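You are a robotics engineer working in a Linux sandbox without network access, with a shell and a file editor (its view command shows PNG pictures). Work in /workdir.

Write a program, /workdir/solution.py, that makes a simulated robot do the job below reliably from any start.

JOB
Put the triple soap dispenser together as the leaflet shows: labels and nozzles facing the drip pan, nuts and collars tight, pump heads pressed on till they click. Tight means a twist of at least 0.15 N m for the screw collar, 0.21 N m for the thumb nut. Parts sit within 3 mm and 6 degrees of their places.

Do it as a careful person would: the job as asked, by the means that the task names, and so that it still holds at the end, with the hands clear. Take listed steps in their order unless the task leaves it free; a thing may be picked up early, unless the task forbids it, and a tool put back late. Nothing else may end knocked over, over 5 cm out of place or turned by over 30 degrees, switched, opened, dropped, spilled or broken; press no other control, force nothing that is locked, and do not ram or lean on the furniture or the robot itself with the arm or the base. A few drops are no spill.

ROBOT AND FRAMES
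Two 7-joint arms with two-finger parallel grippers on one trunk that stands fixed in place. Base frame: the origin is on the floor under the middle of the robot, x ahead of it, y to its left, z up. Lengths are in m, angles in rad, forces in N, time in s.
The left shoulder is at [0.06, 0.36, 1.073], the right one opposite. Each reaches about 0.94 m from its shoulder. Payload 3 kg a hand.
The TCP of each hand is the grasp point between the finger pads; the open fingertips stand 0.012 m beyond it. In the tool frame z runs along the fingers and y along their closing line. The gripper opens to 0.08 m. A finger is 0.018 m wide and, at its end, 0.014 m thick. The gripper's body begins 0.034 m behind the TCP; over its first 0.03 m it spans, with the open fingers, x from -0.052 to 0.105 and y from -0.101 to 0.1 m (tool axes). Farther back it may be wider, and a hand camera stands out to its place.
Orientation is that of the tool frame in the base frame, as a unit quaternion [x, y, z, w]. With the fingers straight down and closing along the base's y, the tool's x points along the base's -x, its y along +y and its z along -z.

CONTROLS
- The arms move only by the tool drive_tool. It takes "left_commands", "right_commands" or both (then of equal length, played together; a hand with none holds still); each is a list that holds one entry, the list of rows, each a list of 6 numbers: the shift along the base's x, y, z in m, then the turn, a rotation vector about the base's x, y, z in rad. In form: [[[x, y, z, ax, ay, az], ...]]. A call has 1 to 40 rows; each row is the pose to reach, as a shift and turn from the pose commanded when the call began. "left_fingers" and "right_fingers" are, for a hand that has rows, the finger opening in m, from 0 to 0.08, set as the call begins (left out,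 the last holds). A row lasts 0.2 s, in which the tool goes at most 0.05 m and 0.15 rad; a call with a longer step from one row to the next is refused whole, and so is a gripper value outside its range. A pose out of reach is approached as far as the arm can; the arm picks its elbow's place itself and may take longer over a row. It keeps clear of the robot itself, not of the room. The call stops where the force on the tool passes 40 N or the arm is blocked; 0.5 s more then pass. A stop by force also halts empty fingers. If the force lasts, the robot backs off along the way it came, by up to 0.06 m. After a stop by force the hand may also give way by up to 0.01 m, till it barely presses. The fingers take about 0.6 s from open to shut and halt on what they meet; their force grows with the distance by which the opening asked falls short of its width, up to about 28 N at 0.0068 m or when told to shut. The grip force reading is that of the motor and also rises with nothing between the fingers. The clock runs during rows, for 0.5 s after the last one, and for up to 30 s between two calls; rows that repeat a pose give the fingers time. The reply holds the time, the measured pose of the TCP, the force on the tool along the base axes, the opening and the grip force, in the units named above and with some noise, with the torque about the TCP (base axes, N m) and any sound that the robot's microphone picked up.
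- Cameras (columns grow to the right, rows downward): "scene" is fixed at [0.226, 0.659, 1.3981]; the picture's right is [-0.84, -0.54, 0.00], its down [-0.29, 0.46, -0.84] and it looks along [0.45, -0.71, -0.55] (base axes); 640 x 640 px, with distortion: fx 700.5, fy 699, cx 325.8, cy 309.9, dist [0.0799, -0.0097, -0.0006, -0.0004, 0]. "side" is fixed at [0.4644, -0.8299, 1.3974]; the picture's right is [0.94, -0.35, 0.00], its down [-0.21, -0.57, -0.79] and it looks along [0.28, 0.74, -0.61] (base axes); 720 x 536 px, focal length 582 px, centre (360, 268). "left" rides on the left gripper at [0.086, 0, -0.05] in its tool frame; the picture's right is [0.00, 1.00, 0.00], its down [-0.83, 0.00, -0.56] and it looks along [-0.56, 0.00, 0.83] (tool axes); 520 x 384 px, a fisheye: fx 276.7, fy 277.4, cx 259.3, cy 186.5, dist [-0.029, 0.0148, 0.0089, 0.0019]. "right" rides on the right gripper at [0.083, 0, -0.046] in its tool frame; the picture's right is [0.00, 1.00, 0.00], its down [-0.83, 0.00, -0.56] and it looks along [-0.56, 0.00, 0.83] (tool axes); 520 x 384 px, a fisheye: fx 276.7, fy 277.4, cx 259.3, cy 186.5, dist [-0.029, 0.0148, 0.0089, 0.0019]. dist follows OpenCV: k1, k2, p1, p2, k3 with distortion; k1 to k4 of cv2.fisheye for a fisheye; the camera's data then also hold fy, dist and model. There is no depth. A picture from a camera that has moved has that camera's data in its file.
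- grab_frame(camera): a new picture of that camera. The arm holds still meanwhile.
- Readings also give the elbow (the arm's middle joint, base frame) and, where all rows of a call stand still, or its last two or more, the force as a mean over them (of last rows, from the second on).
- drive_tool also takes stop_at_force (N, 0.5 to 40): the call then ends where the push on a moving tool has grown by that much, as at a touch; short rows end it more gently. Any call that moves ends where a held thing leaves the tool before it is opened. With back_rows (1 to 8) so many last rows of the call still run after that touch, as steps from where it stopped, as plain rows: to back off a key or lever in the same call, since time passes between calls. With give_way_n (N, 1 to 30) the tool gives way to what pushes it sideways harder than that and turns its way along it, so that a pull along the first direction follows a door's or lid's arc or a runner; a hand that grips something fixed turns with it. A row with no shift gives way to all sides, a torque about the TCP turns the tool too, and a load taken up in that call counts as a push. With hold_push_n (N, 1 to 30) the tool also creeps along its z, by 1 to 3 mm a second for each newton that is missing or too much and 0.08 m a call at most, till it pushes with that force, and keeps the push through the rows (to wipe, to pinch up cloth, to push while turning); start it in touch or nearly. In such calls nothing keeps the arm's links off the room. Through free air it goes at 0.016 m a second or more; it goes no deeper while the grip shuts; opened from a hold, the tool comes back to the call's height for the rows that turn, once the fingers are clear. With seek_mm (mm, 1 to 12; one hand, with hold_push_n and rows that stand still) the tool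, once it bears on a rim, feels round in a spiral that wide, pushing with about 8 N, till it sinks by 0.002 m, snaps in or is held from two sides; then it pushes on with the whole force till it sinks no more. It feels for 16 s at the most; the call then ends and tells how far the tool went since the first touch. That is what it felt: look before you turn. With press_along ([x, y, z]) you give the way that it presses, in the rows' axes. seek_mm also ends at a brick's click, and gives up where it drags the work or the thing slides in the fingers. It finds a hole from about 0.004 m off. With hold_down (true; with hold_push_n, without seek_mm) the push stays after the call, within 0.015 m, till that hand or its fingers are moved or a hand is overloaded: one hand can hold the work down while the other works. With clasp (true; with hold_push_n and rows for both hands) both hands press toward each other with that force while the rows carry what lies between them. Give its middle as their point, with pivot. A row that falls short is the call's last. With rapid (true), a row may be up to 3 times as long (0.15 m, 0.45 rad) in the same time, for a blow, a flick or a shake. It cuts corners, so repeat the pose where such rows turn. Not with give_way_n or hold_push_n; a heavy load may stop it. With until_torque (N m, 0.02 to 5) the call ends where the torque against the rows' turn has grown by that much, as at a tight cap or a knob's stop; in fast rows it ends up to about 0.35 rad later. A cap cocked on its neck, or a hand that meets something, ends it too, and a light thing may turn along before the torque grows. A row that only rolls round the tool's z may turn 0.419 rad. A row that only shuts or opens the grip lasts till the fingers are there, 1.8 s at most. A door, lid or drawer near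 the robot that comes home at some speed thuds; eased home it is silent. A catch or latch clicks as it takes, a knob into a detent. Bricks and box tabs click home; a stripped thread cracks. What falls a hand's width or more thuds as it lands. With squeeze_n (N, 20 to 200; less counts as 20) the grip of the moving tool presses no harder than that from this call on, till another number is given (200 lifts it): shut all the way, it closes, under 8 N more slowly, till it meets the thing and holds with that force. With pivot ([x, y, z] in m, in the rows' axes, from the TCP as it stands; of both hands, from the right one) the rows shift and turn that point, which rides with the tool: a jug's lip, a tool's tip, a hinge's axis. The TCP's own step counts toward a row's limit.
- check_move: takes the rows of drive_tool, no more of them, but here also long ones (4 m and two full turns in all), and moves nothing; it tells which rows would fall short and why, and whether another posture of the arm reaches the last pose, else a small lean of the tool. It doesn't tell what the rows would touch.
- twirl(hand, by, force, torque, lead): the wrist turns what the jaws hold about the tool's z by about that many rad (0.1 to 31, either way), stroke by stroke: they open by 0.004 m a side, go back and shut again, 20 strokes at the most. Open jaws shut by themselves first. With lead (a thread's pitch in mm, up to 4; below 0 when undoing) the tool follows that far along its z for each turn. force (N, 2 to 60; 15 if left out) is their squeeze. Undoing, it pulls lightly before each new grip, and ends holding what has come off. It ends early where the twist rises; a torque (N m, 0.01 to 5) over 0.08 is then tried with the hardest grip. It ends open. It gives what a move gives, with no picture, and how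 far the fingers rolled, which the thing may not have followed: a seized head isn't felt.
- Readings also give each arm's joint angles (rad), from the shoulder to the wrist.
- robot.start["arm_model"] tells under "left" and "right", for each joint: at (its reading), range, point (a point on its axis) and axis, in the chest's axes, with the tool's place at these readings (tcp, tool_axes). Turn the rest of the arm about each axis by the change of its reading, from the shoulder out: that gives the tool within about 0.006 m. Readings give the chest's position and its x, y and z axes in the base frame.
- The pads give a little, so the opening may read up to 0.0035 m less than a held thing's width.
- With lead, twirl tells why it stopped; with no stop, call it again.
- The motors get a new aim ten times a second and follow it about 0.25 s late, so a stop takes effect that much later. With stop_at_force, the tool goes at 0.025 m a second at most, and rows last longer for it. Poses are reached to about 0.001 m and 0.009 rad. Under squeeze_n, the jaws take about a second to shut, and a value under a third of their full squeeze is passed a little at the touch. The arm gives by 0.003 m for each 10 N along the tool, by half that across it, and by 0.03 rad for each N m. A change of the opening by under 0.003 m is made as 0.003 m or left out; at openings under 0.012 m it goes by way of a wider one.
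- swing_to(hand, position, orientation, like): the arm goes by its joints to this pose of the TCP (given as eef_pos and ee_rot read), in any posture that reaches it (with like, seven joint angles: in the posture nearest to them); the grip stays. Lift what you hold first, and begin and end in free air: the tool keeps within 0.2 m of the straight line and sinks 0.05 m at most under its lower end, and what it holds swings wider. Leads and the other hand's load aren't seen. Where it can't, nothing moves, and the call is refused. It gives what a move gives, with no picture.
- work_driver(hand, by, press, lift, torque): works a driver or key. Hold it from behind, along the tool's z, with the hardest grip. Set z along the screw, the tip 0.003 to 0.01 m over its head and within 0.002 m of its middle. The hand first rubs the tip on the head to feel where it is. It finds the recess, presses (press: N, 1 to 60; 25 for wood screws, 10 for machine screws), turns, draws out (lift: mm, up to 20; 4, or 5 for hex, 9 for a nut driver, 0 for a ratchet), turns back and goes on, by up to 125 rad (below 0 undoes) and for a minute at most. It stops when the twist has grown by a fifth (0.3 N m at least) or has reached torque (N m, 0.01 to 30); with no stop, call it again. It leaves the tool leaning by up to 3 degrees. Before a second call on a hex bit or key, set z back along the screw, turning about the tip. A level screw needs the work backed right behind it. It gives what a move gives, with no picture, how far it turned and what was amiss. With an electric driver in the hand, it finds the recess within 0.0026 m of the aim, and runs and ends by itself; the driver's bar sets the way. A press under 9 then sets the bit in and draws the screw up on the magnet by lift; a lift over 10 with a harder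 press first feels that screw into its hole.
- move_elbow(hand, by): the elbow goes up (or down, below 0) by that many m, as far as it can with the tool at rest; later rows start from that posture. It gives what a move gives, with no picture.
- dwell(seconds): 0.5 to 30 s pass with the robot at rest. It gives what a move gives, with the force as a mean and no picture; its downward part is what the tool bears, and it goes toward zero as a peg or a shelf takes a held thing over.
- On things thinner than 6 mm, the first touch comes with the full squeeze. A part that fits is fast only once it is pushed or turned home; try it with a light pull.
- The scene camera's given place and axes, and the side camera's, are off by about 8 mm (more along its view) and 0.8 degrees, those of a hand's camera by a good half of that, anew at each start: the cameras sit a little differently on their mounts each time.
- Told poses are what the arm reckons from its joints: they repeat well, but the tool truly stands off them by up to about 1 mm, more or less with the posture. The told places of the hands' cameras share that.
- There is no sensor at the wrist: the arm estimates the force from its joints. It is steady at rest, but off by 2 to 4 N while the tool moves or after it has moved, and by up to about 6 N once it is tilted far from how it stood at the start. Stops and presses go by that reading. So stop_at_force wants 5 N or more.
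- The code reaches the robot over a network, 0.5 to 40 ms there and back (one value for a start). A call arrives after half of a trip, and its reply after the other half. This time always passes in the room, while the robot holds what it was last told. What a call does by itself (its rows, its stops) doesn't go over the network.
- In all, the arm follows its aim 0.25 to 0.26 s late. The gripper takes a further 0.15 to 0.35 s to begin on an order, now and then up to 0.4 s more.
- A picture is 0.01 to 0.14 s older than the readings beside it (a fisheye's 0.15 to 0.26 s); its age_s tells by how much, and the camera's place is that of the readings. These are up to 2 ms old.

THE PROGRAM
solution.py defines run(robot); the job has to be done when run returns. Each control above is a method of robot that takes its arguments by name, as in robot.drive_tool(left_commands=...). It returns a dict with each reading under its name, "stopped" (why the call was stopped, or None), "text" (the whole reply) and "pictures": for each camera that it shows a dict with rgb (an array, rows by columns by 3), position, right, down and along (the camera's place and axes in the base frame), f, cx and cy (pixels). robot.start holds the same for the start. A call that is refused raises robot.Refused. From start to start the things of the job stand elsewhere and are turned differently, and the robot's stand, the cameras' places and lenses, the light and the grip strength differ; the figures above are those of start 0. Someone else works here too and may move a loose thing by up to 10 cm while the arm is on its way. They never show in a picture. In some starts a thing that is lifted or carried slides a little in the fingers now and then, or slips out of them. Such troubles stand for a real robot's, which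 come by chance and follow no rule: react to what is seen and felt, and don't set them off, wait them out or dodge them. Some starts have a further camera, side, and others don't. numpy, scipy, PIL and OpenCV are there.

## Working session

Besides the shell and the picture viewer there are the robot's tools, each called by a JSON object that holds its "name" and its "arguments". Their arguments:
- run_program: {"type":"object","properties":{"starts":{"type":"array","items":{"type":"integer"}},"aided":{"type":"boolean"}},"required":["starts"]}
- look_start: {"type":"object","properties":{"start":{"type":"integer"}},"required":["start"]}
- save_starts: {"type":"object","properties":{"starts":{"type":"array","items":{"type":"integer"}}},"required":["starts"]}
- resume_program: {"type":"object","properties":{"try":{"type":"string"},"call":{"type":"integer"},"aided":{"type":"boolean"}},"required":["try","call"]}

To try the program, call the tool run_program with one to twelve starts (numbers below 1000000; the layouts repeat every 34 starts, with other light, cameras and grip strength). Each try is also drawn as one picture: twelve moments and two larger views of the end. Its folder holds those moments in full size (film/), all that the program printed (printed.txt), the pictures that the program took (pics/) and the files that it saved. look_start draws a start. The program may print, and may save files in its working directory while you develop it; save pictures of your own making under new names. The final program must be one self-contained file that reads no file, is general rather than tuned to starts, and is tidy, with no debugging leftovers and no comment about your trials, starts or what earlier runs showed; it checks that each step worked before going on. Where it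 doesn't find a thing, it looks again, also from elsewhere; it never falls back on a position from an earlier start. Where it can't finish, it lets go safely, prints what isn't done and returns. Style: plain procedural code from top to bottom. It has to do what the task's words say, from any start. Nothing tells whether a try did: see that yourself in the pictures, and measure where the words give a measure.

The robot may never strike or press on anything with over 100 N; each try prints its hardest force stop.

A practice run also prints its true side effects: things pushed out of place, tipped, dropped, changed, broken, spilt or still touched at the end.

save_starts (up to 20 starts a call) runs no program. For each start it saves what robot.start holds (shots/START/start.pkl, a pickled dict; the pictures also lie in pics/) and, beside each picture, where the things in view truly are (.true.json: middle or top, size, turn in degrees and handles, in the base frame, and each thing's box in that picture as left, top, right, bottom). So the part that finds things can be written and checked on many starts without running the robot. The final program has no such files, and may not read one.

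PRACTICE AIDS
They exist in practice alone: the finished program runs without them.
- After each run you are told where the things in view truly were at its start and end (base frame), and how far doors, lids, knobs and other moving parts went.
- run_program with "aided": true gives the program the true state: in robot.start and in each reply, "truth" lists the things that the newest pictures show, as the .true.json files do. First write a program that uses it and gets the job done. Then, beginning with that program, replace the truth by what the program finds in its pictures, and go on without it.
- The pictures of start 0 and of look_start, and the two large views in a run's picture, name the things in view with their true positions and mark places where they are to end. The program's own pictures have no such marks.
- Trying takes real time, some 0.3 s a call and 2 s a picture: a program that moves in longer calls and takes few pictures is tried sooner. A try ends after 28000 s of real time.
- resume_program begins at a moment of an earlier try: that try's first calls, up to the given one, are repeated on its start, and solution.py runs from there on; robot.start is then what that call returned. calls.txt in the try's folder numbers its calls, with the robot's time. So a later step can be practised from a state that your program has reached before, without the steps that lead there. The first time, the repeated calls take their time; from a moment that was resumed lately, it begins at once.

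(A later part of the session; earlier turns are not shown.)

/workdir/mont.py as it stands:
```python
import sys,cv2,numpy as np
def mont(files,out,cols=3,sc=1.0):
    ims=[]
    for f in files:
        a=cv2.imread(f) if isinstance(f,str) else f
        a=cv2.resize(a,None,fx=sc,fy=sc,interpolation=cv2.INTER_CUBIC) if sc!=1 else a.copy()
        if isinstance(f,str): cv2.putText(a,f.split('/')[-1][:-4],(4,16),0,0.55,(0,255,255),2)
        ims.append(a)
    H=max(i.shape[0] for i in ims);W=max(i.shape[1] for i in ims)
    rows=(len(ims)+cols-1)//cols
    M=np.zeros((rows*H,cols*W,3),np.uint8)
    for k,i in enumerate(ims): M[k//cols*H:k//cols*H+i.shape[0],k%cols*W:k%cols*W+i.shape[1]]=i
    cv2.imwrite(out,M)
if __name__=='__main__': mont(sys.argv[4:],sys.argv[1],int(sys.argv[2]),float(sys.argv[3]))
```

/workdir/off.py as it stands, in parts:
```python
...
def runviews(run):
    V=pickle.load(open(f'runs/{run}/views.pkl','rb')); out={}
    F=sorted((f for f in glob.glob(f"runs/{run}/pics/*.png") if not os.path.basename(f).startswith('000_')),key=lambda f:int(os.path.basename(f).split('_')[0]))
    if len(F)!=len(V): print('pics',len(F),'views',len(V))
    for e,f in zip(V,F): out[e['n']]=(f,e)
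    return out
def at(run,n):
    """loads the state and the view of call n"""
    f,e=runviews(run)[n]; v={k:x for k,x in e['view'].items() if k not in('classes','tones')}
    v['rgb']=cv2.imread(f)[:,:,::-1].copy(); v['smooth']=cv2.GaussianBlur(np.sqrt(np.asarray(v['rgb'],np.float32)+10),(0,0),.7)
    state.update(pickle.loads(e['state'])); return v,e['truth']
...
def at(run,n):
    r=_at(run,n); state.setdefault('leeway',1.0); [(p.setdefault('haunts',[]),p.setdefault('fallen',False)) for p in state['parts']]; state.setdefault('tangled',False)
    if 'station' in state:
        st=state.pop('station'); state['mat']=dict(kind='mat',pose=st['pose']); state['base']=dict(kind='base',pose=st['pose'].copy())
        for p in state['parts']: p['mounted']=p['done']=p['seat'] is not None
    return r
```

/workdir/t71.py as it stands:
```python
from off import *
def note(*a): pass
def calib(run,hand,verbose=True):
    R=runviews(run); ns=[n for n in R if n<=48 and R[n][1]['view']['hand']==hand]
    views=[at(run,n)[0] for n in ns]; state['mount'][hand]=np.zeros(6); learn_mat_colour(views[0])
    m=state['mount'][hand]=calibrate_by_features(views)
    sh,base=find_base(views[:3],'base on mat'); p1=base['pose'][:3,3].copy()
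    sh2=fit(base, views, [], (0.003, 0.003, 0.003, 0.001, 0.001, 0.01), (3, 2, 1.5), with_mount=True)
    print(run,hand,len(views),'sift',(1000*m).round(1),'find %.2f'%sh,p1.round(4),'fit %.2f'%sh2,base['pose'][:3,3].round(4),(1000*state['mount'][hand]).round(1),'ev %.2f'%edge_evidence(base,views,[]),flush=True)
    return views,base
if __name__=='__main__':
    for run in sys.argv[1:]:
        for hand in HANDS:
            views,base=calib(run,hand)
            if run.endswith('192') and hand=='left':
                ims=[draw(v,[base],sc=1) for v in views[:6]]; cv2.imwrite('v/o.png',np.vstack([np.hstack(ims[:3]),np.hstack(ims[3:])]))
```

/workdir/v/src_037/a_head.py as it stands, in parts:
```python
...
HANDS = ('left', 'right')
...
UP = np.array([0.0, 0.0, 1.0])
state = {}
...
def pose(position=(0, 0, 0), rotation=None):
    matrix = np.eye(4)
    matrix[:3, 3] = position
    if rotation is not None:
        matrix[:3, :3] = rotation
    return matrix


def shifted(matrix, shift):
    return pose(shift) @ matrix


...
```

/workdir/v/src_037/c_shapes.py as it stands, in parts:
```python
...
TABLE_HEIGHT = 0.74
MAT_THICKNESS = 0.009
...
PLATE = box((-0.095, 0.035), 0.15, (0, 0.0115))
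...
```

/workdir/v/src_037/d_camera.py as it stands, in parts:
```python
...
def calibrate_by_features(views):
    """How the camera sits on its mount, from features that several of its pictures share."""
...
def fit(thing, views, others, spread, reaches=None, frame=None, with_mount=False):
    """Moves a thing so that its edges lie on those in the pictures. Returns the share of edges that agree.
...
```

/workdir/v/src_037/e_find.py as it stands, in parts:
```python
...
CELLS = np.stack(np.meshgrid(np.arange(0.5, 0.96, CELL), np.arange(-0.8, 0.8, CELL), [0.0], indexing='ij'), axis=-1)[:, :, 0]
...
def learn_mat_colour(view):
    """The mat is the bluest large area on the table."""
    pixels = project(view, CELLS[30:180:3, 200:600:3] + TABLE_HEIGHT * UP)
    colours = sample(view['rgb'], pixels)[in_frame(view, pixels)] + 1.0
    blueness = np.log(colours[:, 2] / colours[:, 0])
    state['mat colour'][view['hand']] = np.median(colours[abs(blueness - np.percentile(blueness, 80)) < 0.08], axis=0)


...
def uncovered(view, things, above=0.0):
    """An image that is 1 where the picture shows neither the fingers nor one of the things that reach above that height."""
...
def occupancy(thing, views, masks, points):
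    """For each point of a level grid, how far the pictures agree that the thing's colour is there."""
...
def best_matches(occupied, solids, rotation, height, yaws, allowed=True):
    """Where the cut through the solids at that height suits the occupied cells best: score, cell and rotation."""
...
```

```bash
cd /workdir; cat src/h_act.py
```

```text
# ---------------------------------------------------------------- handling parts

# How far above its seat a part may stop and still be in it, and by what shifts along the tool's x and y and turns to try again if it isn't.
SEAT_PLAY = {'pan': 0.0022, 'grate': 0.0035, 'flask': 0.007, 'bar': 0.006, 'nut': 0.004, 'pump': 0.005, 'collar': 0.004, 'head': 0.004}
RETRY_TURN = {'pan': 0.01, 'grate': 0.008, 'flask': 0.035, 'bar': 0.005}
RETRIES = [(0, 0, 0), (0.002, 0, 1), (0, 0.002, -1), (-0.002, 0, 1.5), (0, -0.002, -1.5)]
# The twist to screw to, and the thread's pitch in mm.
THREADS = {'nut': (0.29, 1.25), 'collar': (0.22, 3)}
# The longest turn of the fingers on a collar that keeps them off the nozzles.
STROKE = 0.9
# How far a part goes down from its seat when it is made fast.
TRAVEL = {'nut': 0.007, 'collar': 0.006, 'head': 0.006}
# Below this opening there is nothing between the fingers.
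EMPTY = 0.0003


def set_fingers(hand, width):
    return move(hand, *[state['aim'][hand]] * 5, fingers=width)


def jog(hand, rows, **options):
    """Drives the hand by rows that count from the pose last commanded, for moves in touch with something."""
    reply = call('drive_tool', **{hand + '_commands': [np.array(rows, float).tolist()]}, **options)
    forget_aim(hand)
    return reply


def roll(hand, angle):
    """Turns the hand about the vertical, counterclockwise from above. Returns why it was stopped, or None."""
    return jog(hand, np.outer(np.linspace(0, angle, 2 + int(abs(angle) / 0.05))[1:], (0, 0, 0, 0, 0, 1)))['stopped']


def ease(hand):
    """Gives way until the load is off the arm."""
    for _ in range(5):
        force = np.array(state['readings'][hand + '_ft_force'])
        if np.linalg.norm(force) < 6:
            break
        jog(hand, [[*force * (0.00015, 0.00015, 0.0003), 0, 0, 0]])


def push(hand, rows, **options):
    """Pushes straight down with a set force and then takes the load off the arm. Returns the push's reply."""
    reply = jog(hand, np.zeros((rows, 6)), press_along=[0, 0, -1], **options)
    ease(hand)
    return reply


def confirm(part, views, spread=0.003):
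    """Refits a part in pictures from close by. Raises a mishap if it isn't where it was."""
    others, fits = scenery(part), []
    tilt = 0.08 if part['kind'] == 'head' else 0.005
    for yaw in (0, 0.17, -0.17, 0.34, -0.34) if part['kind'] == 'head' and part['fast'] else (0,):
        trial = dict(part, pose=turned_about(part['pose'], middle(part), turn(UP, yaw)))
        share = refit(trial, views, others, (spread, spread, 0.0005 if len(views) == 1 else spread, tilt, tilt, 0.04))
        fits.append((edge_evidence(trial, views, others), share, trial))
    evidence, share, trial = max(fits, key=lambda entry: entry[0] + 0.04 * (entry is fits[0]))
    colour = coloured_share(trial, views, others)
    note('confirm', part['name'], share, colour, evidence, 1000 * (middle(trial) - middle(part)), against_truth(trial))  # DEV
    unsure = share < 0.3 or np.linalg.norm(middle(trial) - middle(part)) > 0.01
    if share < 0.2 or unsure and not part['doubted'] or colour < 0.3 and evidence < 0.18:
        part.update(lost=True, doubted=True)
        raise Mishap('the %s is not where it was' % part['name'])
    part['pose'] = trial['pose']
    if part['kind'] == 'flask':
        read_label(part, views)
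        if gap(trial['pose'], part['pose'])[1] > 0.1:
            raise Mishap('the label is on another side')


def grip_pose(part, grip, planned):
    """The hand's pose for a grip on the part as it now lies; a round part's own turn doesn't count."""
    tool = part['pose'] @ grip['tool']
    return pose(tool[:3, 3], planned[:3, :3]) if part['kind'] in ROUND else tool


def reach_for(hand, part, grip, way):
    """Brings the open fingers around a part, looking at it on the way."""
    back = (way['hover'] - way['tool'])[:3, 3]
    use(hand)
    travel(hand, shifted(grip_pose(part, grip, way['tool']), back), fingers=grip['open'])
    confirm(part, [look(hand)])
    tool = grip_pose(part, grip, way['tool'])
    state['retreat'] = back
    move(hand, shifted(tool, 0.9 * back), step=0.02)
    if move(hand, tool, step=0.02, stop_at_force=8) and gap(tool_pose(hand), tool)[0] > 0.002:
        part['lost'] = True
        raise bump(hand, 'the fingers met something on their way to the %s' % part['name'])
    confirm(part, [look(hand)], 0.0015)
    tool = grip_pose(part, grip, tool)
    if gap(tool, tool_pose(hand))[0] > 0.0008:
        move(hand, tool, step=0.01, stop_at_force=8)


def take_hold(hand, part, grip):
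    """Shuts the fingers on the part and returns its pose in the hand."""
    set_fingers(hand, 0)
    note('gripped', part['name'], opening(hand), grip['width'], state['readings'][hand + '_grip_force'], state['readings'][hand + '_ft_force'])  # DEV
    if abs(opening(hand) - grip['width']) > 0.0035 or opening(hand) < EMPTY:
        state['setbacks'].append((hand, tool_pose(hand)))
        if opening(hand) > EMPTY:
            set_fingers(hand, min(0.08, opening(hand) + 0.01))
        part.update(lost=True, fallen=True)
        raise Mishap('the fingers did not close on the %s' % part['name'])
    error = np.linalg.inv(tool_pose(hand)) @ part['pose'] @ grip['tool']
    turned = Rotation.from_matrix(error[:3, :3]).as_rotvec()
    return nudged(np.eye(4), np.r_[error[:3, 3] * (1, 0, 1), turned * (0, 1, 1)]) @ np.linalg.inv(grip['tool'])


def check_hold(plan, stopped):
    """Raises a mishap if the part has left the fingers."""
    if opening(plan['hand']) < max(EMPTY, plan['grip']['width'] - 0.015) or 'left the tool' in (stopped or ''):
        plan['part'].update(pose=tool_pose(plan['hand']) @ plan['held'], lost=True, fallen=True)
        state['carrying'] = None
        raise Slip('the %s slipped out of the fingers' % plan['part']['name'])
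    return stopped


def carry(plan, *targets, **options):
    """Moves the hand that holds a part; nothing but a wanted touch may stop it."""
    stopped = check_hold(plan, move(plan['hand'], *targets, **options))
    if stopped and 'stop_at_force' not in options:
        raise bump(plan['hand'], stopped)
    return stopped


def refit_held(plan):
    """Looks whether the part has slid in the fingers."""
    view = look(plan['hand'])
    part = dict(plan['part'], pose=view['tool'] @ plan['held'])
    share = refit(part, [view], [], (0.0015, 0.0006, 0.003, 0.012, 0.04, 0.03), view['tool'])
    fitted = np.linalg.inv(view['tool']) @ part['pose']
    change = fitted @ np.linalg.inv(plan['held'])  # DEV
    note('held', part['name'], share, 1000 * change[:3, 3], np.degrees(Rotation.from_matrix(change[:3, :3]).as_rotvec()), against_truth(part), view['width'])  # DEV
    if share > 0.25:
        plan['held'] = fitted


def feel_into_seat(plan, place):
    """Feels around with the held part while it keeps sinking toward its seat; this may drag the base."""
    hand, kind = plan['hand'], plan['part']['kind']
    state['base doubted'] = True
    height = (tool_pose(hand) @ plan['held'] - place)[2, 3]
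    for _ in range(4):
        check_hold(plan, push(hand, 3, hold_push_n=8, seek_mm=3 if kind == 'pan' else 4)['stopped'])
        miss = (tool_pose(hand) @ plan['held'] - place)[:3, 3]
        note('sought', kind, 1000 * miss)  # DEV
        if miss[2] < SEAT_PLAY[kind] or miss[2] > height - 0.0015 or np.linalg.norm(miss[:2]) > 0.005:
            break
        height = miss[2]


def put_down(plan, place, way, snug):
    """Carries the held part to a place and lowers it until it bears. Tells whether it went all the way."""
    hand, part, kind = plan['hand'], plan['part'], plan['part']['kind']
    rise = (way['lifted'] - way['tool'])[2, 3] + 0.002

    def tool_at(height, aside=(0, 0), yaw=0):
        return shifted(turned_about(place, place[:3, 3], turn(UP, yaw)), (*aside, height)) @ np.linalg.inv(plan['held'])

    def miss():
        return (tool_pose(hand) @ plan['held'] - place)[:3, 3]

    above = shifted(tool_at(0), (way['out'] - way['tool'])[:3, 3])
    pass_over(hand, above, opening(hand), obstacles(part), lambda corner: carry(plan, corner, step=0.03), apply(plan['held'], SKIN[kind]))
    found, across = None, unit(above[:2, 1])
    for x, y, turns in RETRIES:
        refit_held(plan)
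        aside = x * across[::-1] * (-1, 1) + y * across if found is None else found
        yaw = turns * RETRY_TURN.get(kind, 0) * (found is None)
        carry(plan, tool_at(rise, aside, yaw), step=0.015, stop_at_force=8)
        carry(plan, tool_at(-0.005, aside, yaw), step=0.004, stop_at_force=6)
        note('lowered', part['name'], 1000 * miss()[2], bool(state['readings']['stopped']), 1000 * np.array(aside))  # DEV
        if not snug:
            return miss()[2] < 0.012
        first = miss()[2]
        # Feeling around would swivel a head in the fingers.
        if kind != 'head' and (0.0012 if kind == 'pan' else SEAT_PLAY[kind]) < first < rise + 0.004:
            feel_into_seat(plan, place)
        astray = np.linalg.norm(miss()[:2]) > 0.008
        if abs(miss()[2]) < SEAT_PLAY[kind] and not astray:
            if kind in ('pan', 'grate') and np.linalg.norm(miss()[:2]) > 0.0015:
                carry(plan, tool_at(miss()[2] + 0.0005), step=0.002, stop_at_force=6)
            return True
        tipped = tool_pose(hand)[:3, :3] @ tool_at(0)[:3, :3].T
        found = miss()[:2] - 0.0012 * unit(tipped[2, :2]) if first - miss()[2] > 0.002 and found is None else None
        carry(plan, shifted(tool_pose(hand), (rise - miss()[2]) * UP), step=0.01)
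        if astray:
            break
        carry(plan, tool_at(rise + 0.004), step=0.01)
    return False


def let_go(plan, way):
    hand = plan['hand']
    set_fingers(hand, plan['grip']['release'])
    state['carrying'] = None
    move(hand, shifted(tool_pose(hand), (way['hover'] - way['tool'])[:3, 3]), step=0.015)


def transfer(plan):
    """Carries out a planned transfer; a part that can't get to its goal is put back. Looks where it has ended."""
    hand, part, goal, way = plan['hand'], plan['part'], plan['goal'], plan['pick']
    note('PLAN', part['name'], hand, plan['cost'], 'spare' if goal['spare'] else 'seat', way['tool'][:3, 2:].T, plan['place']['tool'][:3, 2:].T, plan['grip']['width'])  # DEV
    place = shifted(goal['pose'], use(hand))
    reach_for(hand, part, plan['grip'], way)
    plan['held'] = take_hold(hand, part, plan['grip'])
    gripped, mounted = tool_pose(hand), part['mounted']
    part.update(mounted=False, fast=False, haunts=[part['pose'], place])
    state.update(retreat=None, carrying=plan)
    try:
        carry(plan, *[shifted(gripped, (way[corner] - way['tool'])[:3, 3]) for corner in ('lifted', 'out')], step=0.015)
        if not put_down(plan, place, plan['place'], not goal['spare']):
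            raise Mishap('the %s did not go into its seat' % part['name'])
        way, mounted = plan['place'], not goal['spare']
    except Slip:
        raise
    except Mishap as mishap:
        note('MISHAP', str(mishap))  # DEV
        state['setbacks'].append((hand, plan['place']['tool']))
        state['base doubted'] = True
        place = part['pose']
        carry(plan, shifted(tool_pose(hand), 0.04 * UP), step=0.01, stop_at_force=15)
        put_down(plan, place, way, part['kind'] == 'pump')
    let_go(plan, way)
    state['leeway'] = 1.0
    part.update(pose=place, doubted=False, mounted=mounted, haunts=[])
    confirm(part, check_base(part) if mounted and state['base doubted'] else [look(hand)], 0.0015)


def recover(mishap):
    """Gets the hand empty and clear after a mishap; what it still holds is lowered until it bears."""
    note('MISHAP', str(mishap))  # DEV
    hand, plan = state['hand'], state['carrying']
    if plan:
        move(hand, shifted(tool_pose(hand), (TABLE_HEIGHT - tool_pose(hand)[2, 3]) * UP), step=0.01, stop_at_force=7)
        plan['part'].update(pose=tool_pose(hand) @ plan['held'], lost=True, fallen=True)
        let_go(plan, dict(tool=np.eye(4), hover=pose(0.06 * UP)))
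    elif state['retreat'] is not None:
        move(hand, shifted(tool_pose(hand), state['retreat']), step=0.015)
    elif tool_pose(hand)[2, 3] < TABLE_HEIGHT + 0.22:
        move(hand, raised(hand, tool_pose(hand), tool_pose(hand)[2, 3] + 0.03), step=0.015)
    state['retreat'] = None


def persist(step, *arguments, tries=8):
    """Repeats a step until it gives a result, and recovers from mishaps on the way."""
    trouble = None
    for _ in range(tries):
        try:
            if state['base doubted']:
                check_base()
            for part in state['parts']:
                if part['lost'] and not part['missing']:
                    locate(part)
            result = step(*arguments)
            if result:
                return result
        except Mishap as mishap:
            trouble = mishap
            recover(mishap)
    raise trouble or Mishap('it took too many tries')


def not_seen(name):
    """The mishap of needing a part that hasn't been found, after which it is looked for again."""
    for part in parts_named(name):
        part['missing'] = False
    return Mishap('the %s is nowhere to be seen' % name)


def no_way(parts):
    """The mishap of finding no grip, after which the parts are looked at again and closer fits are allowed."""
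    for part in parts:
        part['lost'] = True
    state['leeway'] = min(1.3, state['leeway'] + 0.1)
    return Mishap('there is no way to move the ' + parts[0]['name'])


def sits_at(part, support, offset):
    """Whether the part is in its seat at that offset from the support, loose or made fast."""
    kind = part['kind']
    goal = min(goals_at(kind, support, offset), key=lambda goal: gap(part['pose'], goal['pose'])[1])
    error = np.linalg.inv(goal['pose']) @ part['pose']
    if part['fast']:
        return np.linalg.norm(error[:3, 3]) < 0.02
    upright = error[2, 2] > (0.96 if kind in (*ROUND, 'head') else 0.996)
    facing = kind in ROUND or abs(np.arctan2(error[1, 0], error[0, 0])) < 0.075
    centred = np.linalg.norm(error[:2, 3]) < (0.0025 if kind == 'grate' else 0.004)
    return upright and facing and centred and -0.012 < error[2, 3] < SEAT_PLAY[kind]


def fill_seat(name, support, offset):
    """Takes the next step toward having a part of that name fast in its seat. Returns the part once it is."""
    parts = [part for part in parts_named(name) if not part['lost'] and not part['done']]
    for part in parts:
        if sits_at(part, support, offset):
            part['mounted'] = True
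            if name in TRAVEL:
                make_fast(part, support, offset)
            part['done'] = True
            return part
    if not parts:
        raise not_seen(name)
    if name in POCKETS:
        look_for_label(parts[0])
    plans = [plan_move(part, goals_at(part['kind'], support, offset)) for part in parts if part['mounted'] or not any(p['mounted'] for p in parts)]
    plan = min(filter(None, plans), key=lambda plan: plan['cost'], default=None) or next(filter(None, map(plan_clearing, parts)), None)
    if plan is None:
        raise no_way(parts)
    transfer(plan)
    return None


def install(name, support, offset):
    return persist(fill_seat, name, support, offset, tries=20)


def bring_bar_forward():
    """The bar lies behind the base, where the flasks would shut it in."""
    bar, = parts_named('bar')
    if bar['lost']:
        raise not_seen('bar')
    if apply(np.linalg.inv(state['base']['pose']), middle(bar))[0] < 0.02:
        return True
    plan = plan_parking(bar)
    if plan is None:
        raise no_way([bar])
    transfer(plan)
    return False


def from_above(part, grip, yaws=np.radians(range(0, 360, 30))):
    """The hand and the way for an upright grip on a seated part, at one of the yaws from the base's."""
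    things, choices = obstacles(part), []
    for hand, yaw in itertools.product(HANDS, yaws):
        tool = pose(apply(part['pose'], grip['tool'][:3, 3]), state['base']['pose'][:3, :3] @ downward(yaw))
        stroke = np.array([tool, tool @ pose(rotation=turn(UP, STROKE))])
        cost = strain(hand, stroke).max() + 0.3 * (hand != state['hand']) + 0.05 * abs(wrist_roll(hand, stroke)).max()
        choices.append((cost + tightness(hand, tool, grip['open'], things), hand, tool))
    _, hand, tool = min(choices, key=lambda choice: choice[0])
    return hand, dict(tool=tool, hover=shifted(tool, 0.06 * UP))


def upright_grip(kind, higher):
    return dict(GRIPS[kind][0], tool=shifted(GRIPS[kind][0]['tool'], higher * UP))


def come_down_on(part, grip, yaw):
    """Brings the open fingers around a part that is fast in its seat. Returns the hand and its pose."""
    hand, way = from_above(part, grip, (yaw, yaw + np.pi))
    tool = shifted(way['tool'], use(hand))
    travel(hand, shifted(tool, 0.06 * UP), fingers=grip['open'])
    state['retreat'] = 0.06 * UP
    if move(hand, tool, step=0.02, stop_at_force=8) and gap(tool_pose(hand), tool)[0] > 0.002:
        raise bump(hand, 'the fingers met something on their way to the %s' % part['name'])
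    return hand, tool


def lift_off(hand):
    move(hand, shifted(tool_pose(hand), 0.06 * UP), step=0.02)
    state['retreat'] = None


def firm_up(hand, tool, grip):
    """Turns a nut or a collar on in short strokes from that pose until it no longer follows the fingers. Tells whether it is tight.

    The fingers then ride up its knurls and spread. A stroke in which the hand was jolted doesn't count."""
    for _ in range(9):
        move(hand, tool, angle_step=0.3, fingers=grip['open'])
        set_fingers(hand, 0)
        ease(hand)
        widths, jolted = [opening(hand)], False
        note('F shut', widths[0], state['readings'][hand + '_ft_force'], state['readings'][hand + '_ft_torque'][2], twist_truth(tool))  # DEV
        while len(widths) <= 10 and widths[-1] < min(widths) + 0.0005 and not jolted:
            jolted = roll(hand, -STROKE / 10)
            widths.append(opening(hand))
            note('F', widths[-1], state['readings'][hand + '_ft_torque'][2], twist_truth(tool))  # DEV
        jolted = [jolted, roll(hand, 0.04), set_fingers(hand, grip['open'])]
        note('F open', any(jolted), twist_truth(tool))  # DEV
        if abs(widths[0] - grip['width']) > 0.0035:
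            break
        if widths[-1] >= min(widths) + 0.0005 and not any(jolted):
            return True
    return False


def tighten(part):
    """Screws a nut or a collar down. Tells whether it has become tight."""
    kind = part['kind']
    torque, lead = THREADS[kind]
    grip = upright_grip(kind, 0.0015)
    hand, way = from_above(part, grip)
    reach_for(hand, part, grip, way)
    start, sunk = state['aim'][hand], 0.0
    part['fast'] = state['base doubted'] = True
    for _ in range(6):
        reply = call('twirl', hand=hand, by=10, torque=torque, lead=lead)
        forget_aim(hand)
        sunk = min(TRAVEL[kind], sunk + reply['fingers rolled'] * lead / (2000 * np.pi))
        note('twirl', kind, (reply['stopped'] or '')[-16:], reply['fingers rolled'], 1000 * (tool_pose(hand) - start)[:3, 3])  # DEV
        if reply['stopped']:
            break
        move(hand, shifted(start, -sunk * UP), angle_step=0.4)
    tight = firm_up(hand, shifted(start, -sunk * UP), grip)
    lift_off(hand)
    return tight


def heard_snap(reply):
    return 'snap' in reply['text'] or 'click' in reply['text']


def press_home(head, seat):
    """Presses a pump head down from the height of its seat, harder if need be. Tells whether it has snapped on."""
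    loose = dict(head, pose=shifted(head['pose'], (seat - head['pose'][2, 3]) * UP))
    hand, way = from_above(loose, dict(tool=pose((0, 0, 0.02 + FINGERTIP)), open=0))
    tool = shifted(way['tool'], use(hand))
    travel(hand, shifted(tool, 0.03 * UP), fingers=0)
    move(hand, shifted(tool, -0.01 * UP), step=0.004, stop_at_force=6)
    snapped = any(heard_snap(push(hand, 12, hold_push_n=force)) for force in (24, 30))
    if not snapped:
        move(hand, shifted(tool, -0.022 * UP), step=0.002)
        snapped = heard_snap(state['readings'])
        push(hand, 3, hold_push_n=5)
    sunk = (tool - tool_pose(hand))[2, 3]
    note('press', snapped, 1000 * sunk)  # DEV
    lift_off(hand)
    head['fast'] |= snapped or 0.0045 < sunk < 0.009
    return head['fast']


def make_fast(part, support, offset):
    """Screws or presses a seated part home, and looks whether it has gone all the way down."""
    kind = part['kind']
    home = press_home(part, support['pose'][2, 3] + offset[2]) if kind == 'head' else tighten(part)
    part['pose'] = shifted(part['pose'], (support['pose'][2, 3] + offset[2] - TRAVEL[kind] * part['fast'] - part['pose'][2, 3]) * UP)
    confirm(part, check_base(part), 0.002)
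    height = part['pose'][2, 3] - support['pose'][2, 3] - offset[2] + TRAVEL[kind]
    note('home', kind, home, 1000 * height)  # DEV
    if not home or height > 0.0035:
        raise Mishap('the %s has not gone home' % kind)


def finish_off(head, collar):
    """Takes the next step toward a tight collar under a nozzle that faces the pan. Returns whether both are so.

    Handling a head can work its collar loose, and tightening the collar can turn the head."""
    if head['lost']:
        raise not_seen('head')
    facing = state['base']['pose'][:3, :3].T @ head['pose'][:3, 0]
    askew = np.arctan2(facing[1], facing[0])
    note('finish', np.degrees(askew), collar['done'], against_truth(head))  # DEV
    head['done'] = abs(askew) < 0.06
    if head['done'] and collar['done']:
        return True
    collar['done'] = False
    if head['done']:
        grip = upright_grip('collar', 0.006)
        hand, tool = come_down_on(dict(collar, pose=shifted(collar['pose'], (head['pose'] - collar['pose'])[:3, 3] * (0.5, 0.5, 0))), grip, STROKE / 2)
        collar['done'] = firm_up(hand, tool, grip)
    else:
        grip = upright_grip('head', 0)
        hand, tool = come_down_on(head, grip, askew)
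        set_fingers(hand, 0)
        ease(hand)
        roll(hand, -askew)
        set_fingers(hand, grip['open'])
        head['pose'] = turned_about(head['pose'], head['pose'][:3, 3], turn(UP, -askew))
    lift_off(hand)
    confirm(head, check_base(head), 0.002)
    return False
```

```bash
cd /workdir; cat src/z_main.py src/zz_dev.py off.py mk.sh; ls runs | tail -60
```

```text
# ---------------------------------------------------------------- the job

def get_ready():
    move('right', PARKED['right'], fingers=0.08)
    for hand in HANDS:
        get_bearings(hand)
    for hand in HANDS[::-1]:
        persist(touch_down, hand)
    state['base doubted'] = True


def assemble():
    base = state['base']
    pan = install('pan', base, (-0.062, 0, 0.012))
    install('grate', pan, (0, 0, 0.004))
    persist(bring_bar_forward)
    flasks = [install(name, base, (0, y, 0.012)) for name, y in reversed(POCKETS.items())]
    install('bar', base, (0, 0, 0.104))
    for y in POSTS:
        install('nut', base, (0, y, 0.1175))
    pumps = [install('pump', flask, (0, 0, 0.116)) for flask in reversed(flasks)]
    collars = [install('collar', pump, (0, 0, -0.0065)) for pump in reversed(pumps)]
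    heads = [install('head', pump, (0, 0, 0.024)) for pump in pumps]
    for collar in collars:
        collar['done'] = False
    for head, collar in zip(reversed(heads), collars):
        persist(finish_off, head, collar)


def stand_back():
    hand = state['hand']
    move(hand, raised(hand, tool_pose(hand), PARKED[hand][2, 3]), PARKED[hand])


def run(robot):
    names = [*POCKETS, 'bar', 'pan', *['collar'] * 3, *['pump'] * 3, 'grate', *['head'] * 3, *['nut'] * 2]
    parts = [dict(number=number, name=name, kind='flask' if name in POCKETS else name, side='left' if number < 8 else 'right',
                  pose=None, haunts=[], lost=True, missing=False, fallen=False, doubted=False, mounted=False, fast=False, done=False)
             for number, name in enumerate(names)]
    state.update({'robot': robot, 'readings': dict(robot.start), 'aim': {}, 'free moves': {}, 'hand': 'left', 'retreat': None, 'carrying': None,
                  'mount': {hand: np.zeros(6) for hand in HANDS}, 'bias': {hand: np.zeros(3) for hand in HANDS},
                  'mat colour': {}, 'mat': dict(kind='mat', pose=None), 'base': dict(kind='base', pose=None),
                  'base doubted': False, 'tangled': False, 'leeway': 1.0, 'parts': parts, 'setbacks': [], 'random': np.random.default_rng(0)})
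    for hand in HANDS:
        forget_aim(hand)
    try:
        get_ready()
        assemble()
    except Mishap as mishap:
        print('Stopped because %s. Not done: %s.' % (mishap, ', '.join(part['name'] for part in parts if not part['done'])))
    stand_back()


# ---- DEV
import time as _time, pickle as _pickle, traceback as _tb
_RESUME = None
def _resumed(): assemble(); stand_back()
_NAME = {'pan': 'drip pan', 'grate': 'drip grate', 'bar': 'lock bar', 'nut': 'thumb nut', 'pump': 'dip tube pump', 'collar': 'screw collar', 'head': 'pump head'}
_MID = {'flask': (0, 0, .058), 'pump': (0, 0, -.035), 'bar': (0, 0, .003), 'pan': (0, 0, .009), 'grate': (0, 0, .014), 'collar': (0, 0, .0085), 'head': (-.02, 0, .01), 'nut': (0, 0, .0085)}
_D = {'n': 0, 'truth': [], 'views': []}
def _f(a):
    if isinstance(a, (float, np.floating)): return '%.4g' % a if abs(a) < .1 else '%.2f' % a
    if isinstance(a, np.ndarray) or isinstance(a, list) and a and isinstance(a[0], (float, int)):
        a = np.array(a, float).ravel(); return '[' + ' '.join(('%.4f' if abs(a).max() < .05 else '%.3f' if abs(a).max() <= 1.1 and len(a) != 3 else '%.1f' if abs(a).max() > 1.1 else '%.3f') % x for x in a) + ']'
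    return str(a)
def note(*a):
    line = '%d t%.0f ' % (_D['n'], state['readings']['t']) + ' '.join(map(_f, a))
    with open('log.txt', 'a') as f: f.write(line + '\n')
    if a[0] == 'MISHAP' and a[1] != _D.get('last'): print(line[:80]); _D['last'] = a[1]
def against_truth(p):
    T = [t for t in _D['truth'] if t['name'] == _NAME.get(p['name'], p['name'] + ' flask')]
    if not T: return ''
    c = apply(p['pose'], np.array(_MID[p['kind']])); t = min(T, key=lambda t: np.linalg.norm(c - t['centre']))
    yaw = (np.degrees(np.arctan2(p['pose'][1, 0], p['pose'][0, 0])) - t['yaw'] - 90 + 180) % 360 - 180
    return 'TRUTH(err %s tilt %.0f/%d%s)' % (_f(1000 * (c - t['centre']) + 1e-9).replace('000', ''), np.degrees(np.arccos(min(1, p['pose'][2, 2]))), t['tilt'], '' if p['kind'] in ROUND else ' dyaw %.0f' % yaw)
class _Spy:
    def __init__(s, r): s.r = r; s.start = r.start; s.Refused = r.Refused
    def __getattr__(s, k):
        def f(**kw):
            r = getattr(s.r, k)(**kw); _D['n'] += 1
            if r.get('truth'): _D['truth'] = r['truth']['things'] if isinstance(r['truth'], dict) else r['truth']
            if 'heard' in r.get('text', ''): note('HEARD', k, r['text'][r['text'].index('heard'):][:60].replace('\n', ' '))
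            if r.get('stopped') and 'changed by as much' not in r['stopped']: note('STOP', k, r['stopped'])
            return r
        return f
_look = look
def look(hand):
    v = _look(hand)
    _D['views'].append(dict(n=_D['n'], view={k: v[k] for k in v if k not in ('rgb', 'smooth', 'field')}, truth=_D['truth'], state=_pickle.dumps({k: state[k] for k in state if k not in ('robot', 'readings')})))
    return v
_run = run
def run(robot):
    t0 = _time.time()
    try:
        if _RESUME:
            r = robot.dwell(seconds=0.5); n = min(_RESUME, key=lambda n: abs(_RESUME[n][0] - r['t'])); _D['n'] = n + 1
            state.update(_pickle.loads(_RESUME[n][1]), robot=_Spy(robot), readings=dict(r)); _resumed()
        else: _run(_Spy(robot))
    except Exception: print(_tb.format_exc()[-900:]); note('CRASH', _tb.format_exc())
    _pickle.dump(_D['views'], open('views.pkl', 'wb'))
    print('seated', sum(p['done'] for p in state['parts']), 'calls', _D['n'], 'real %.0f' % (_time.time() - t0))
def twist_truth(tool):
    T = [t for t in _D['truth'] if np.linalg.norm(np.array(t['centre'][:2]) - tool[:2, 3]) < 0.025 and t['centre'][2] > 0.8 and 'bar' not in t['name']]
    return ' '.join('%s%.0f' % (t['name'].split()[-1][0], t['yaw']) for t in sorted(T, key=lambda t: t['name'].split()[-1]))
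import os; os.path.exists('/workdir/v/o.png') and os.remove('/workdir/v/o.png')
import glob,json,os,pickle,time,sys
src=''.join(open(f).read() for f in sorted(glob.glob('/workdir/src/[a-y]_*.py')))
exec(compile(src,'src','exec'))
np.set_printoptions(suppress=True,linewidth=200,precision=4)
CAM={'left':np.array([.086,0,-.05]),'right':np.array([.083,0,-.046])}
RC=np.array([[0,1,0],[-.829,0,-.559],[-.559,0,.829]]).T
def loadview(f,width=.08):
    p=json.load(open(f[:-4]+'.json')); p['rgb']=cv2.imread(f)[:,:,::-1].copy(); h=f[:-4].split('_')[-1]
    v=make_view(h,p,None,width); R=v['told'][:3,:3]@RC.T; v['tool']=pose(v['told'][:3,3]-R@CAM[h],R); v['name']=f
    return v
def survey(s):
    return {h:[loadview(f) for f in sorted(glob.glob(f'runs/014_start{s}/pics/*{h}.png'))[1:]] for h in HANDS}
STARTS=[0,2,3,4,11,14,16,19,24,25,28,32]
def truth(s):
    T={}
    for f in glob.glob(f'shots/{s%34}/pics/*.true.json'):
        for t in json.load(open(f))['things']: T[(t['name'],tuple(t['centre']))]=t
    return list(T.values())
def y0of(s): return [t for t in truth(s) if t['name']=='lock bar'][0]['centre'][1]
def draw(view,things,others=(),sc=3,crop=None,found=False):
    a=cv2.resize(view['rgb'][:,:,::-1],None,fx=sc,fy=sc,interpolation=cv2.INTER_CUBIC); allp=[]
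    for t in things:
        eye=camera_pose(view)[:3,3]; sp=max(.001,.008*np.linalg.norm(eye-t['pose'][:3,3]))
        S=edge_samples(t['kind'],apply(np.linalg.inv(t['pose']),eye),sp); P=apply(t['pose'],S[:,:3]); P=P[visible(view,P,[*things,*others])]
        uv=(project(view,P)+.5)*sc-.5; allp.append(uv)
        for q in uv: cv2.circle(a,(int(round(q[0])),int(round(q[1]))),1 if sc>2 else 0,(0,0,255),-1)
    if crop:
        c=allp[0].mean(0) if len(allp[0]) else (0,0); a=cv2.getRectSubPix(a,(crop,crop),(float(round(c[0])),float(round(c[1]))))
    return a
state['mount']={h:np.zeros(6) for h in HANDS}
from mont import mont
KIND={'flask':'flask','pump':'pump','bar':'bar','pan':'pan','grate':'grate','collar':'collar','head':'head','nut':'nut'}
MID={'flask':(0,0,.058),'pump':(0,0,-.035),'bar':(0,0,.003),'pan':(0,0,.009),'grate':(0,0,.014),'collar':(0,0,.0085),'head':(-.02,0,.01),'nut':(0,0,.0085)}
def true_thing(t,dy=np.zeros(3)):
    k=t['name'].split()[-1]; R=turn(UP,np.radians(t['yaw']+90))
    return dict(kind=k,name=t['name'].replace(' flask','') if k=='flask' else k,pose=pose(np.array(t['centre'])-R@MID[k]+dy,R),tilt=t['tilt'])
def setup(s):
    C=pickle.load(open('v/cal2.pkl','rb'))
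    for h in HANDS: state['mount'][h]=C[s,h][1]
    return {h:dict(kind='station',pose=C[s,h][2]) for h in HANDS}
def runviews(run):
    V=pickle.load(open(f'runs/{run}/views.pkl','rb')); out={}
    F=sorted((f for f in glob.glob(f"runs/{run}/pics/*.png") if not os.path.basename(f).startswith('000_')),key=lambda f:int(os.path.basename(f).split('_')[0]))
    if len(F)!=len(V): print('pics',len(F),'views',len(V))
    for e,f in zip(V,F): out[e['n']]=(f,e)
    return out
def at(run,n):
    """loads the state and the view of call n"""
    f,e=runviews(run)[n]; v={k:x for k,x in e['view'].items() if k not in('classes','tones')}
    v['rgb']=cv2.imread(f)[:,:,::-1].copy(); v['smooth']=cv2.GaussianBlur(np.sqrt(np.asarray(v['rgb'],np.float32)+10),(0,0),.7)
    state.update(pickle.loads(e['state'])); return v,e['truth']
def note(*a): print(*a)
def against_truth(p): return ''
_at=at
def at(run,n):
    r=_at(run,n); state.setdefault('leeway',1.0); [(p.setdefault('haunts',[]),p.setdefault('fallen',False)) for p in state['parts']]; state.setdefault('tangled',False)
    if 'station' in state:
        st=state.pop('station'); state['mat']=dict(kind='mat',pose=st['pose']); state['base']=dict(kind='base',pose=st['pose'].copy())
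        for p in state['parts']: p['mounted']=p['done']=p['seat'] is not None
    return r
#!/bin/sh
cd /workdir
if [ "$1" = final ]; then cat src/[a-z]_*.py | grep -v '# DEV$' > solution.py
else cat src/[a-z]_*.py src/zz_dev.py $1 > solution.py; fi
python -c "import solution" && wc -l solution.py
030_start45
031_start70
031_start71
031_start72
031_start75
031_start78
031_start81
031_start84
031_start93
032_start102
032_start105
032_start107
032_start108
032_start111
032_start120
032_start121
032_start125
032_start129
032_start130
032_start132
032_start133
033_start102
033_start108
033_start111
033_start121
033_start125
033_start129
033_start48
033_start50
033_start60
033_start67
034_start41
034_start47
034_start51
034_start58
035_start47
035_start51
035_start58
036_start136
036_start137
036_start138
036_start139
036_start140
036_start141
036_start142
036_start147
036_start152
036_start153
037_start177
037_start178
037_start180
037_start187
037_start190
037_start191
037_start192
037_start195
037_start196
037_start199
037_start200
037_start202
```

```bash
cd /workdir; time python t71.py 037_start192
```

```text
037_start192 left 7 sift [-4.8  1.8 -5.8 -1.4  4.4  5.2] find 0.33 [ 0.7515 -0.0015  0.756 ] fit 0.34 [ 0.7527 -0.0009  0.7561] [-4.4  1.7 -5.8 -1.9  4.7  6. ] ev 0.19
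037_start192 right 7 sift [ 2.7  0.1 14.8  1.1  6.2 -2.3] find 0.74 [0.7646 0.0003 0.7462] fit 0.74 [0.7646 0.     0.7461] [ 2.4 -0.  14.6  1.3  6.3 -2.2] ev 0.50
real	0m10.295s
user	0m11.146s
sys	0m0.388s
```

View /workdir/v/o.png

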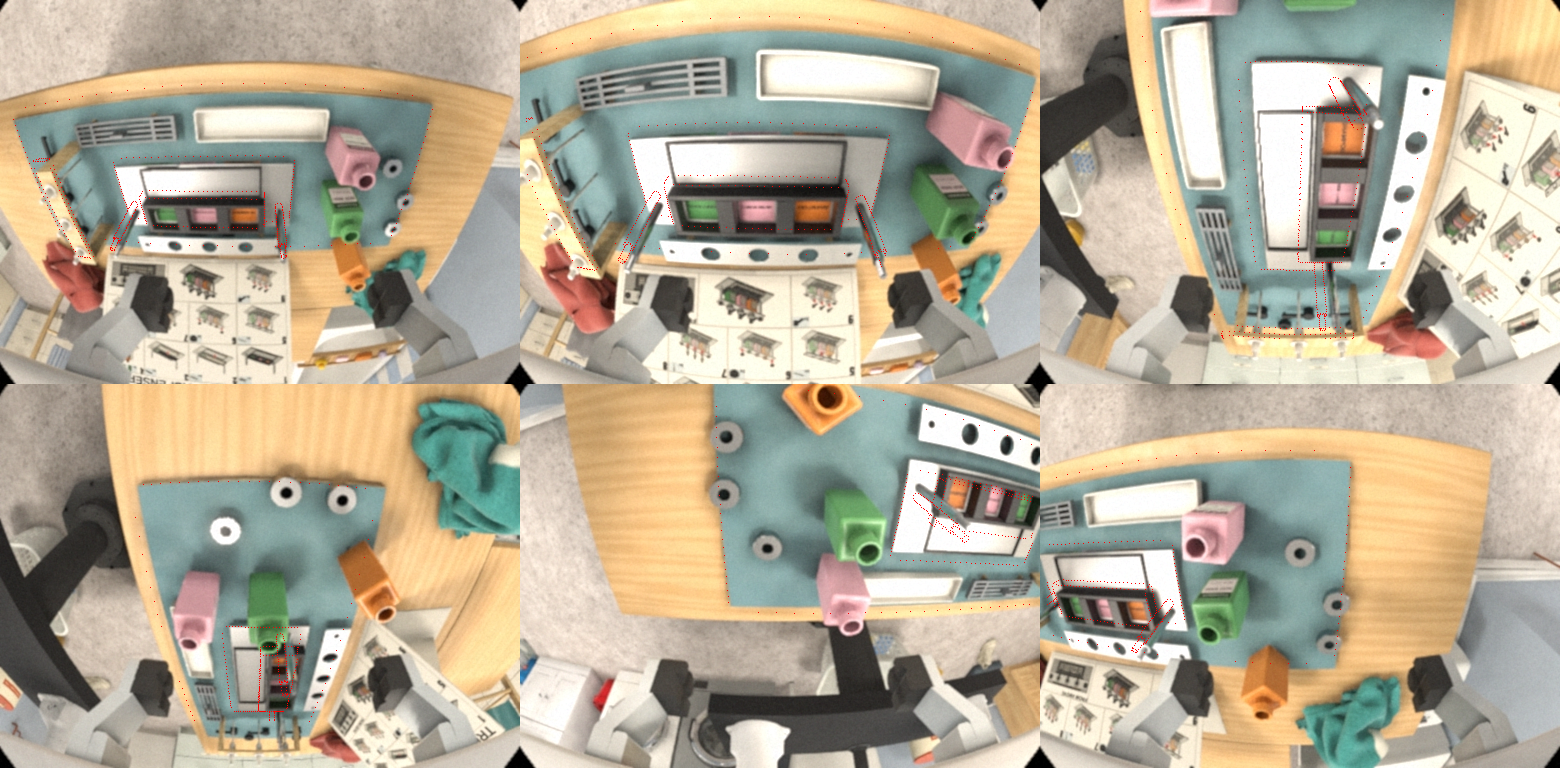

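```bash
cd /workdir; cat > t72.py <<'EOF'
from off import *
def note(*a): pass
def cands(views,kind):
    base = dict(kind=kind)
    occupied = occupancy(base, views, [uncovered(view, []) for view in views], CELLS + (TABLE_HEIGHT + 0.02) * UP)
    return [(s,pose(CELLS[cell] + (TABLE_HEIGHT + MAT_THICKNESS) * UP, rotation)) for s, cell, rotation in best_matches(occupied, np.array([PLATE]), np.eye(3), 0.01, np.radians(range(-21, 22, 3)))]
for run in sys.argv[1:]:
  for hand in HANDS:
    R=runviews(run); ns=[n for n in R if n<=48 and R[n][1]['view']['hand']==hand][:7]
    views=[at(run,n)[0] for n in ns]; state['mount'][hand]=np.zeros(6); learn_mat_colour(views[0])
    m=state['mount'][hand]=calibrate_by_features(views)
    C=cands(views[:3],'base on mat')
    out=[]
    t0=time.time()
    for dx in (-.012,-.006,0,.006,.012):
        t=dict(kind='base on mat',pose=shifted(C[0][1],(dx,0,0)))
        sh=fit(t, views[:3], [], (0.01, 0.01, 0.01, 0.002, 0.002, 0.05), (8, 6, 4, 3, 2, 1.5)); out.append('%.2f@%.3f'%(sh,t['pose'][0,3]))
    t1=time.time()
    t=dict(kind='base on mat',pose=C[0][1]); sh=fit(t, views[:3], [], (0.01, 0.01, 0.005, 0.002, 0.002, 0.03), None); t2=time.time()
    print(run[-8:],hand[0],'%.2f'%C[0][0],C[0][1][:2,3].round(3),' '.join(out),'| align %.2f@%.3f'%(sh,t['pose'][0,3]),'%.1f %.1f'%(t1-t0,t2-t1),flush=True)
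EOF
(python t72.py $(cd runs; ls -d 037_*) > v/a.txt &  python t72.py $(cd runs; ls -d 036_* ) > v/b.txt; wait); cat v/a.txt v/b.txt
```

```text
start177 l 0.58 [ 0.764 -0.098] 0.70@0.764 0.79@0.765 0.79@0.765 0.79@0.765 0.45@0.771 | align 0.79@0.765 0.7 0.6
start177 r 0.58 [ 0.762 -0.1  ] 0.69@0.764 0.70@0.764 0.69@0.764 0.69@0.764 0.35@0.772 | align 0.68@0.764 0.8 0.7
start178 l 0.60 [ 0.764 -0.1  ] 0.45@0.762 0.73@0.765 0.72@0.765 0.72@0.765 0.41@0.771 | align 0.73@0.765 0.8 0.6
start178 r 0.61 [ 0.766 -0.098] 0.73@0.765 0.74@0.765 0.74@0.765 0.75@0.765 0.42@0.775 | align 0.74@0.765 0.8 0.6
start180 l 0.61 [0.766 0.   ] 0.75@0.766 0.77@0.766 0.77@0.766 0.77@0.766 0.46@0.771 | align 0.77@0.766 0.7 0.6
start180 r 0.59 [ 0.766 -0.002] 0.65@0.766 0.67@0.766 0.68@0.766 0.67@0.766 0.37@0.774 | align 0.68@0.766 0.7 0.5
start187 l 0.61 [0.764 0.   ] 0.61@0.763 0.80@0.765 0.80@0.765 0.80@0.765 0.48@0.770 | align 0.80@0.765 0.7 0.6
start187 r 0.55 [0.764 0.002] 0.72@0.764 0.71@0.764 0.71@0.764 0.72@0.764 0.41@0.771 | align 0.71@0.764 0.8 0.7
start190 l 0.58 [ 0.766 -0.1  ] 0.79@0.766 0.80@0.766 0.80@0.766 0.79@0.766 0.47@0.774 | align 0.80@0.766 0.7 0.6
start190 r 0.59 [ 0.764 -0.098] 0.70@0.765 0.71@0.765 0.70@0.765 0.70@0.765 0.36@0.773 | align 0.69@0.765 0.8 0.6
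start191 l 0.62 [ 0.766 -0.1  ] 0.67@0.765 0.78@0.766 0.79@0.766 0.79@0.766 0.40@0.773 | align 0.78@0.766 0.7 0.6
start191 r 0.57 [ 0.764 -0.1  ] 0.72@0.765 0.72@0.765 0.73@0.765 0.73@0.765 0.44@0.770 | align 0.73@0.765 0.7 0.6
start192 l 0.45 [ 0.748 -0.002] 0.31@0.733 0.35@0.743 0.33@0.751 0.46@0.763 0.68@0.767 | align 0.68@0.767 0.7 0.5
start192 r 0.57 [0.764 0.   ] 0.74@0.765 0.74@0.765 0.74@0.765 0.73@0.765 0.35@0.772 | align 0.74@0.765 0.7 0.6
start195 l 0.57 [0.766 0.002] 0.79@0.765 0.78@0.766 0.78@0.766 0.78@0.766 0.39@0.773 | align 0.78@0.766 0.6 0.5
start195 r 0.57 [0.766 0.   ] 0.72@0.765 0.72@0.765 0.72@0.765 0.72@0.765 0.45@0.771 | align 0.72@0.765 0.6 0.5
start196 l 0.65 [0.764 0.   ] 0.70@0.764 0.81@0.765 0.81@0.765 0.81@0.765 0.44@0.771 | align 0.81@0.765 0.6 0.5
start196 r 0.59 [0.766 0.   ] 0.74@0.765 0.74@0.765 0.74@0.765 0.74@0.765 0.44@0.772 | align 0.74@0.765 0.6 0.6
start199 l 0.63 [0.764 0.05 ] 0.65@0.764 0.79@0.765 0.80@0.765 0.80@0.765 0.44@0.771 | align 0.79@0.765 0.6 0.5
start199 r 0.63 [0.764 0.05 ] 0.73@0.765 0.73@0.765 0.74@0.765 0.73@0.765 0.41@0.771 | align 0.73@0.765 0.6 0.5
start200 l 0.61 [ 0.764 -0.1  ] 0.64@0.763 0.83@0.764 0.83@0.764 0.83@0.764 0.46@0.771 | align 0.83@0.764 0.6 0.5
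start200 r 0.56 [ 0.764 -0.098] 0.75@0.764 0.76@0.764 0.76@0.764 0.76@0.764 0.45@0.770 | align 0.77@0.764 0.6 0.5
start202 l 0.60 [0.764 0.002] 0.52@0.762 0.75@0.765 0.75@0.765 0.76@0.765 0.38@0.772 | align 0.76@0.765 0.6 0.5
start202 r 0.60 [0.764 0.   ] 0.60@0.764 0.66@0.765 0.65@0.765 0.65@0.765 0.39@0.771 | align 0.65@0.765 0.7 0.6
start136 l 0.55 [ 0.766 -0.1  ] 0.79@0.765 0.80@0.765 0.80@0.765 0.80@0.765 0.44@0.772 | align 0.80@0.765 0.7 0.7
start136 r 0.60 [ 0.764 -0.1  ] 0.66@0.765 0.67@0.765 0.67@0.765 0.66@0.765 0.38@0.772 | align 0.66@0.765 0.8 0.7
start137 l 0.60 [0.766 0.   ] 0.59@0.765 0.75@0.766 0.75@0.766 0.75@0.766 0.39@0.773 | align 0.75@0.766 0.8 0.7
start137 r 0.58 [0.766 0.   ] 0.76@0.765 0.75@0.765 0.75@0.765 0.76@0.765 0.44@0.773 | align 0.75@0.765 0.7 0.8
start138 l 0.56 [0.764 0.   ] 0.65@0.764 0.76@0.765 0.76@0.765 0.76@0.765 0.55@0.768 | align 0.76@0.765 0.7 0.6
start138 r 0.60 [0.766 0.002] 0.74@0.765 0.75@0.765 0.74@0.765 0.75@0.765 0.39@0.774 | align 0.75@0.765 0.6 0.6
start139 l 0.52 [ 0.746 -0.198] 0.38@0.728 0.44@0.750 0.54@0.762 0.72@0.766 0.73@0.766 | align 0.72@0.766 0.6 0.5
start139 r 0.64 [ 0.764 -0.2  ] 0.76@0.764 0.77@0.764 0.77@0.764 0.77@0.764 0.44@0.770 | align 0.76@0.764 0.7 0.6
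start140 l 0.56 [0.766 0.05 ] 0.65@0.765 0.77@0.766 0.77@0.766 0.77@0.766 0.43@0.772 | align 0.77@0.766 0.7 0.6
start140 r 0.59 [0.766 0.05 ] 0.70@0.765 0.71@0.765 0.71@0.765 0.71@0.765 0.44@0.773 | align 0.70@0.765 0.7 0.6
start141 l 0.62 [0.764 0.002] 0.79@0.765 0.79@0.766 0.79@0.766 0.78@0.766 0.45@0.772 | align 0.79@0.766 0.7 0.7
start141 r 0.61 [0.764 0.   ] 0.73@0.765 0.74@0.765 0.74@0.765 0.74@0.765 0.43@0.772 | align 0.74@0.765 0.6 0.6
start142 l 0.62 [ 0.764 -0.002] 0.65@0.764 0.80@0.765 0.80@0.765 0.80@0.765 0.41@0.771 | align 0.80@0.765 0.6 0.6
start142 r 0.62 [0.764 0.   ] 0.74@0.764 0.74@0.764 0.74@0.764 0.74@0.764 0.45@0.774 | align 0.74@0.764 0.6 0.6
start147 l 0.58 [ 0.764 -0.05 ] 0.70@0.764 0.78@0.765 0.78@0.765 0.78@0.765 0.46@0.770 | align 0.78@0.765 0.6 0.6
start147 r 0.54 [ 0.766 -0.048] 0.70@0.765 0.70@0.765 0.69@0.765 0.70@0.765 0.37@0.772 | align 0.70@0.765 0.6 0.6
start152 l 0.60 [0.766 0.1  ] 0.72@0.766 0.74@0.767 0.74@0.767 0.74@0.767 0.43@0.772 | align 0.73@0.767 0.6 0.7
start152 r 0.57 [0.766 0.1  ] 0.68@0.766 0.69@0.766 0.69@0.766 0.68@0.766 0.39@0.773 | align 0.68@0.766 0.6 0.6
start153 l 0.58 [0.764 0.   ] 0.76@0.764 0.78@0.764 0.78@0.764 0.78@0.764 0.41@0.771 | align 0.78@0.764 0.6 0.6
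start153 r 0.59 [0.766 0.   ] 0.72@0.765 0.73@0.765 0.73@0.765 0.73@0.765 0.43@0.774 | align 0.73@0.765 0.6 0.6
```

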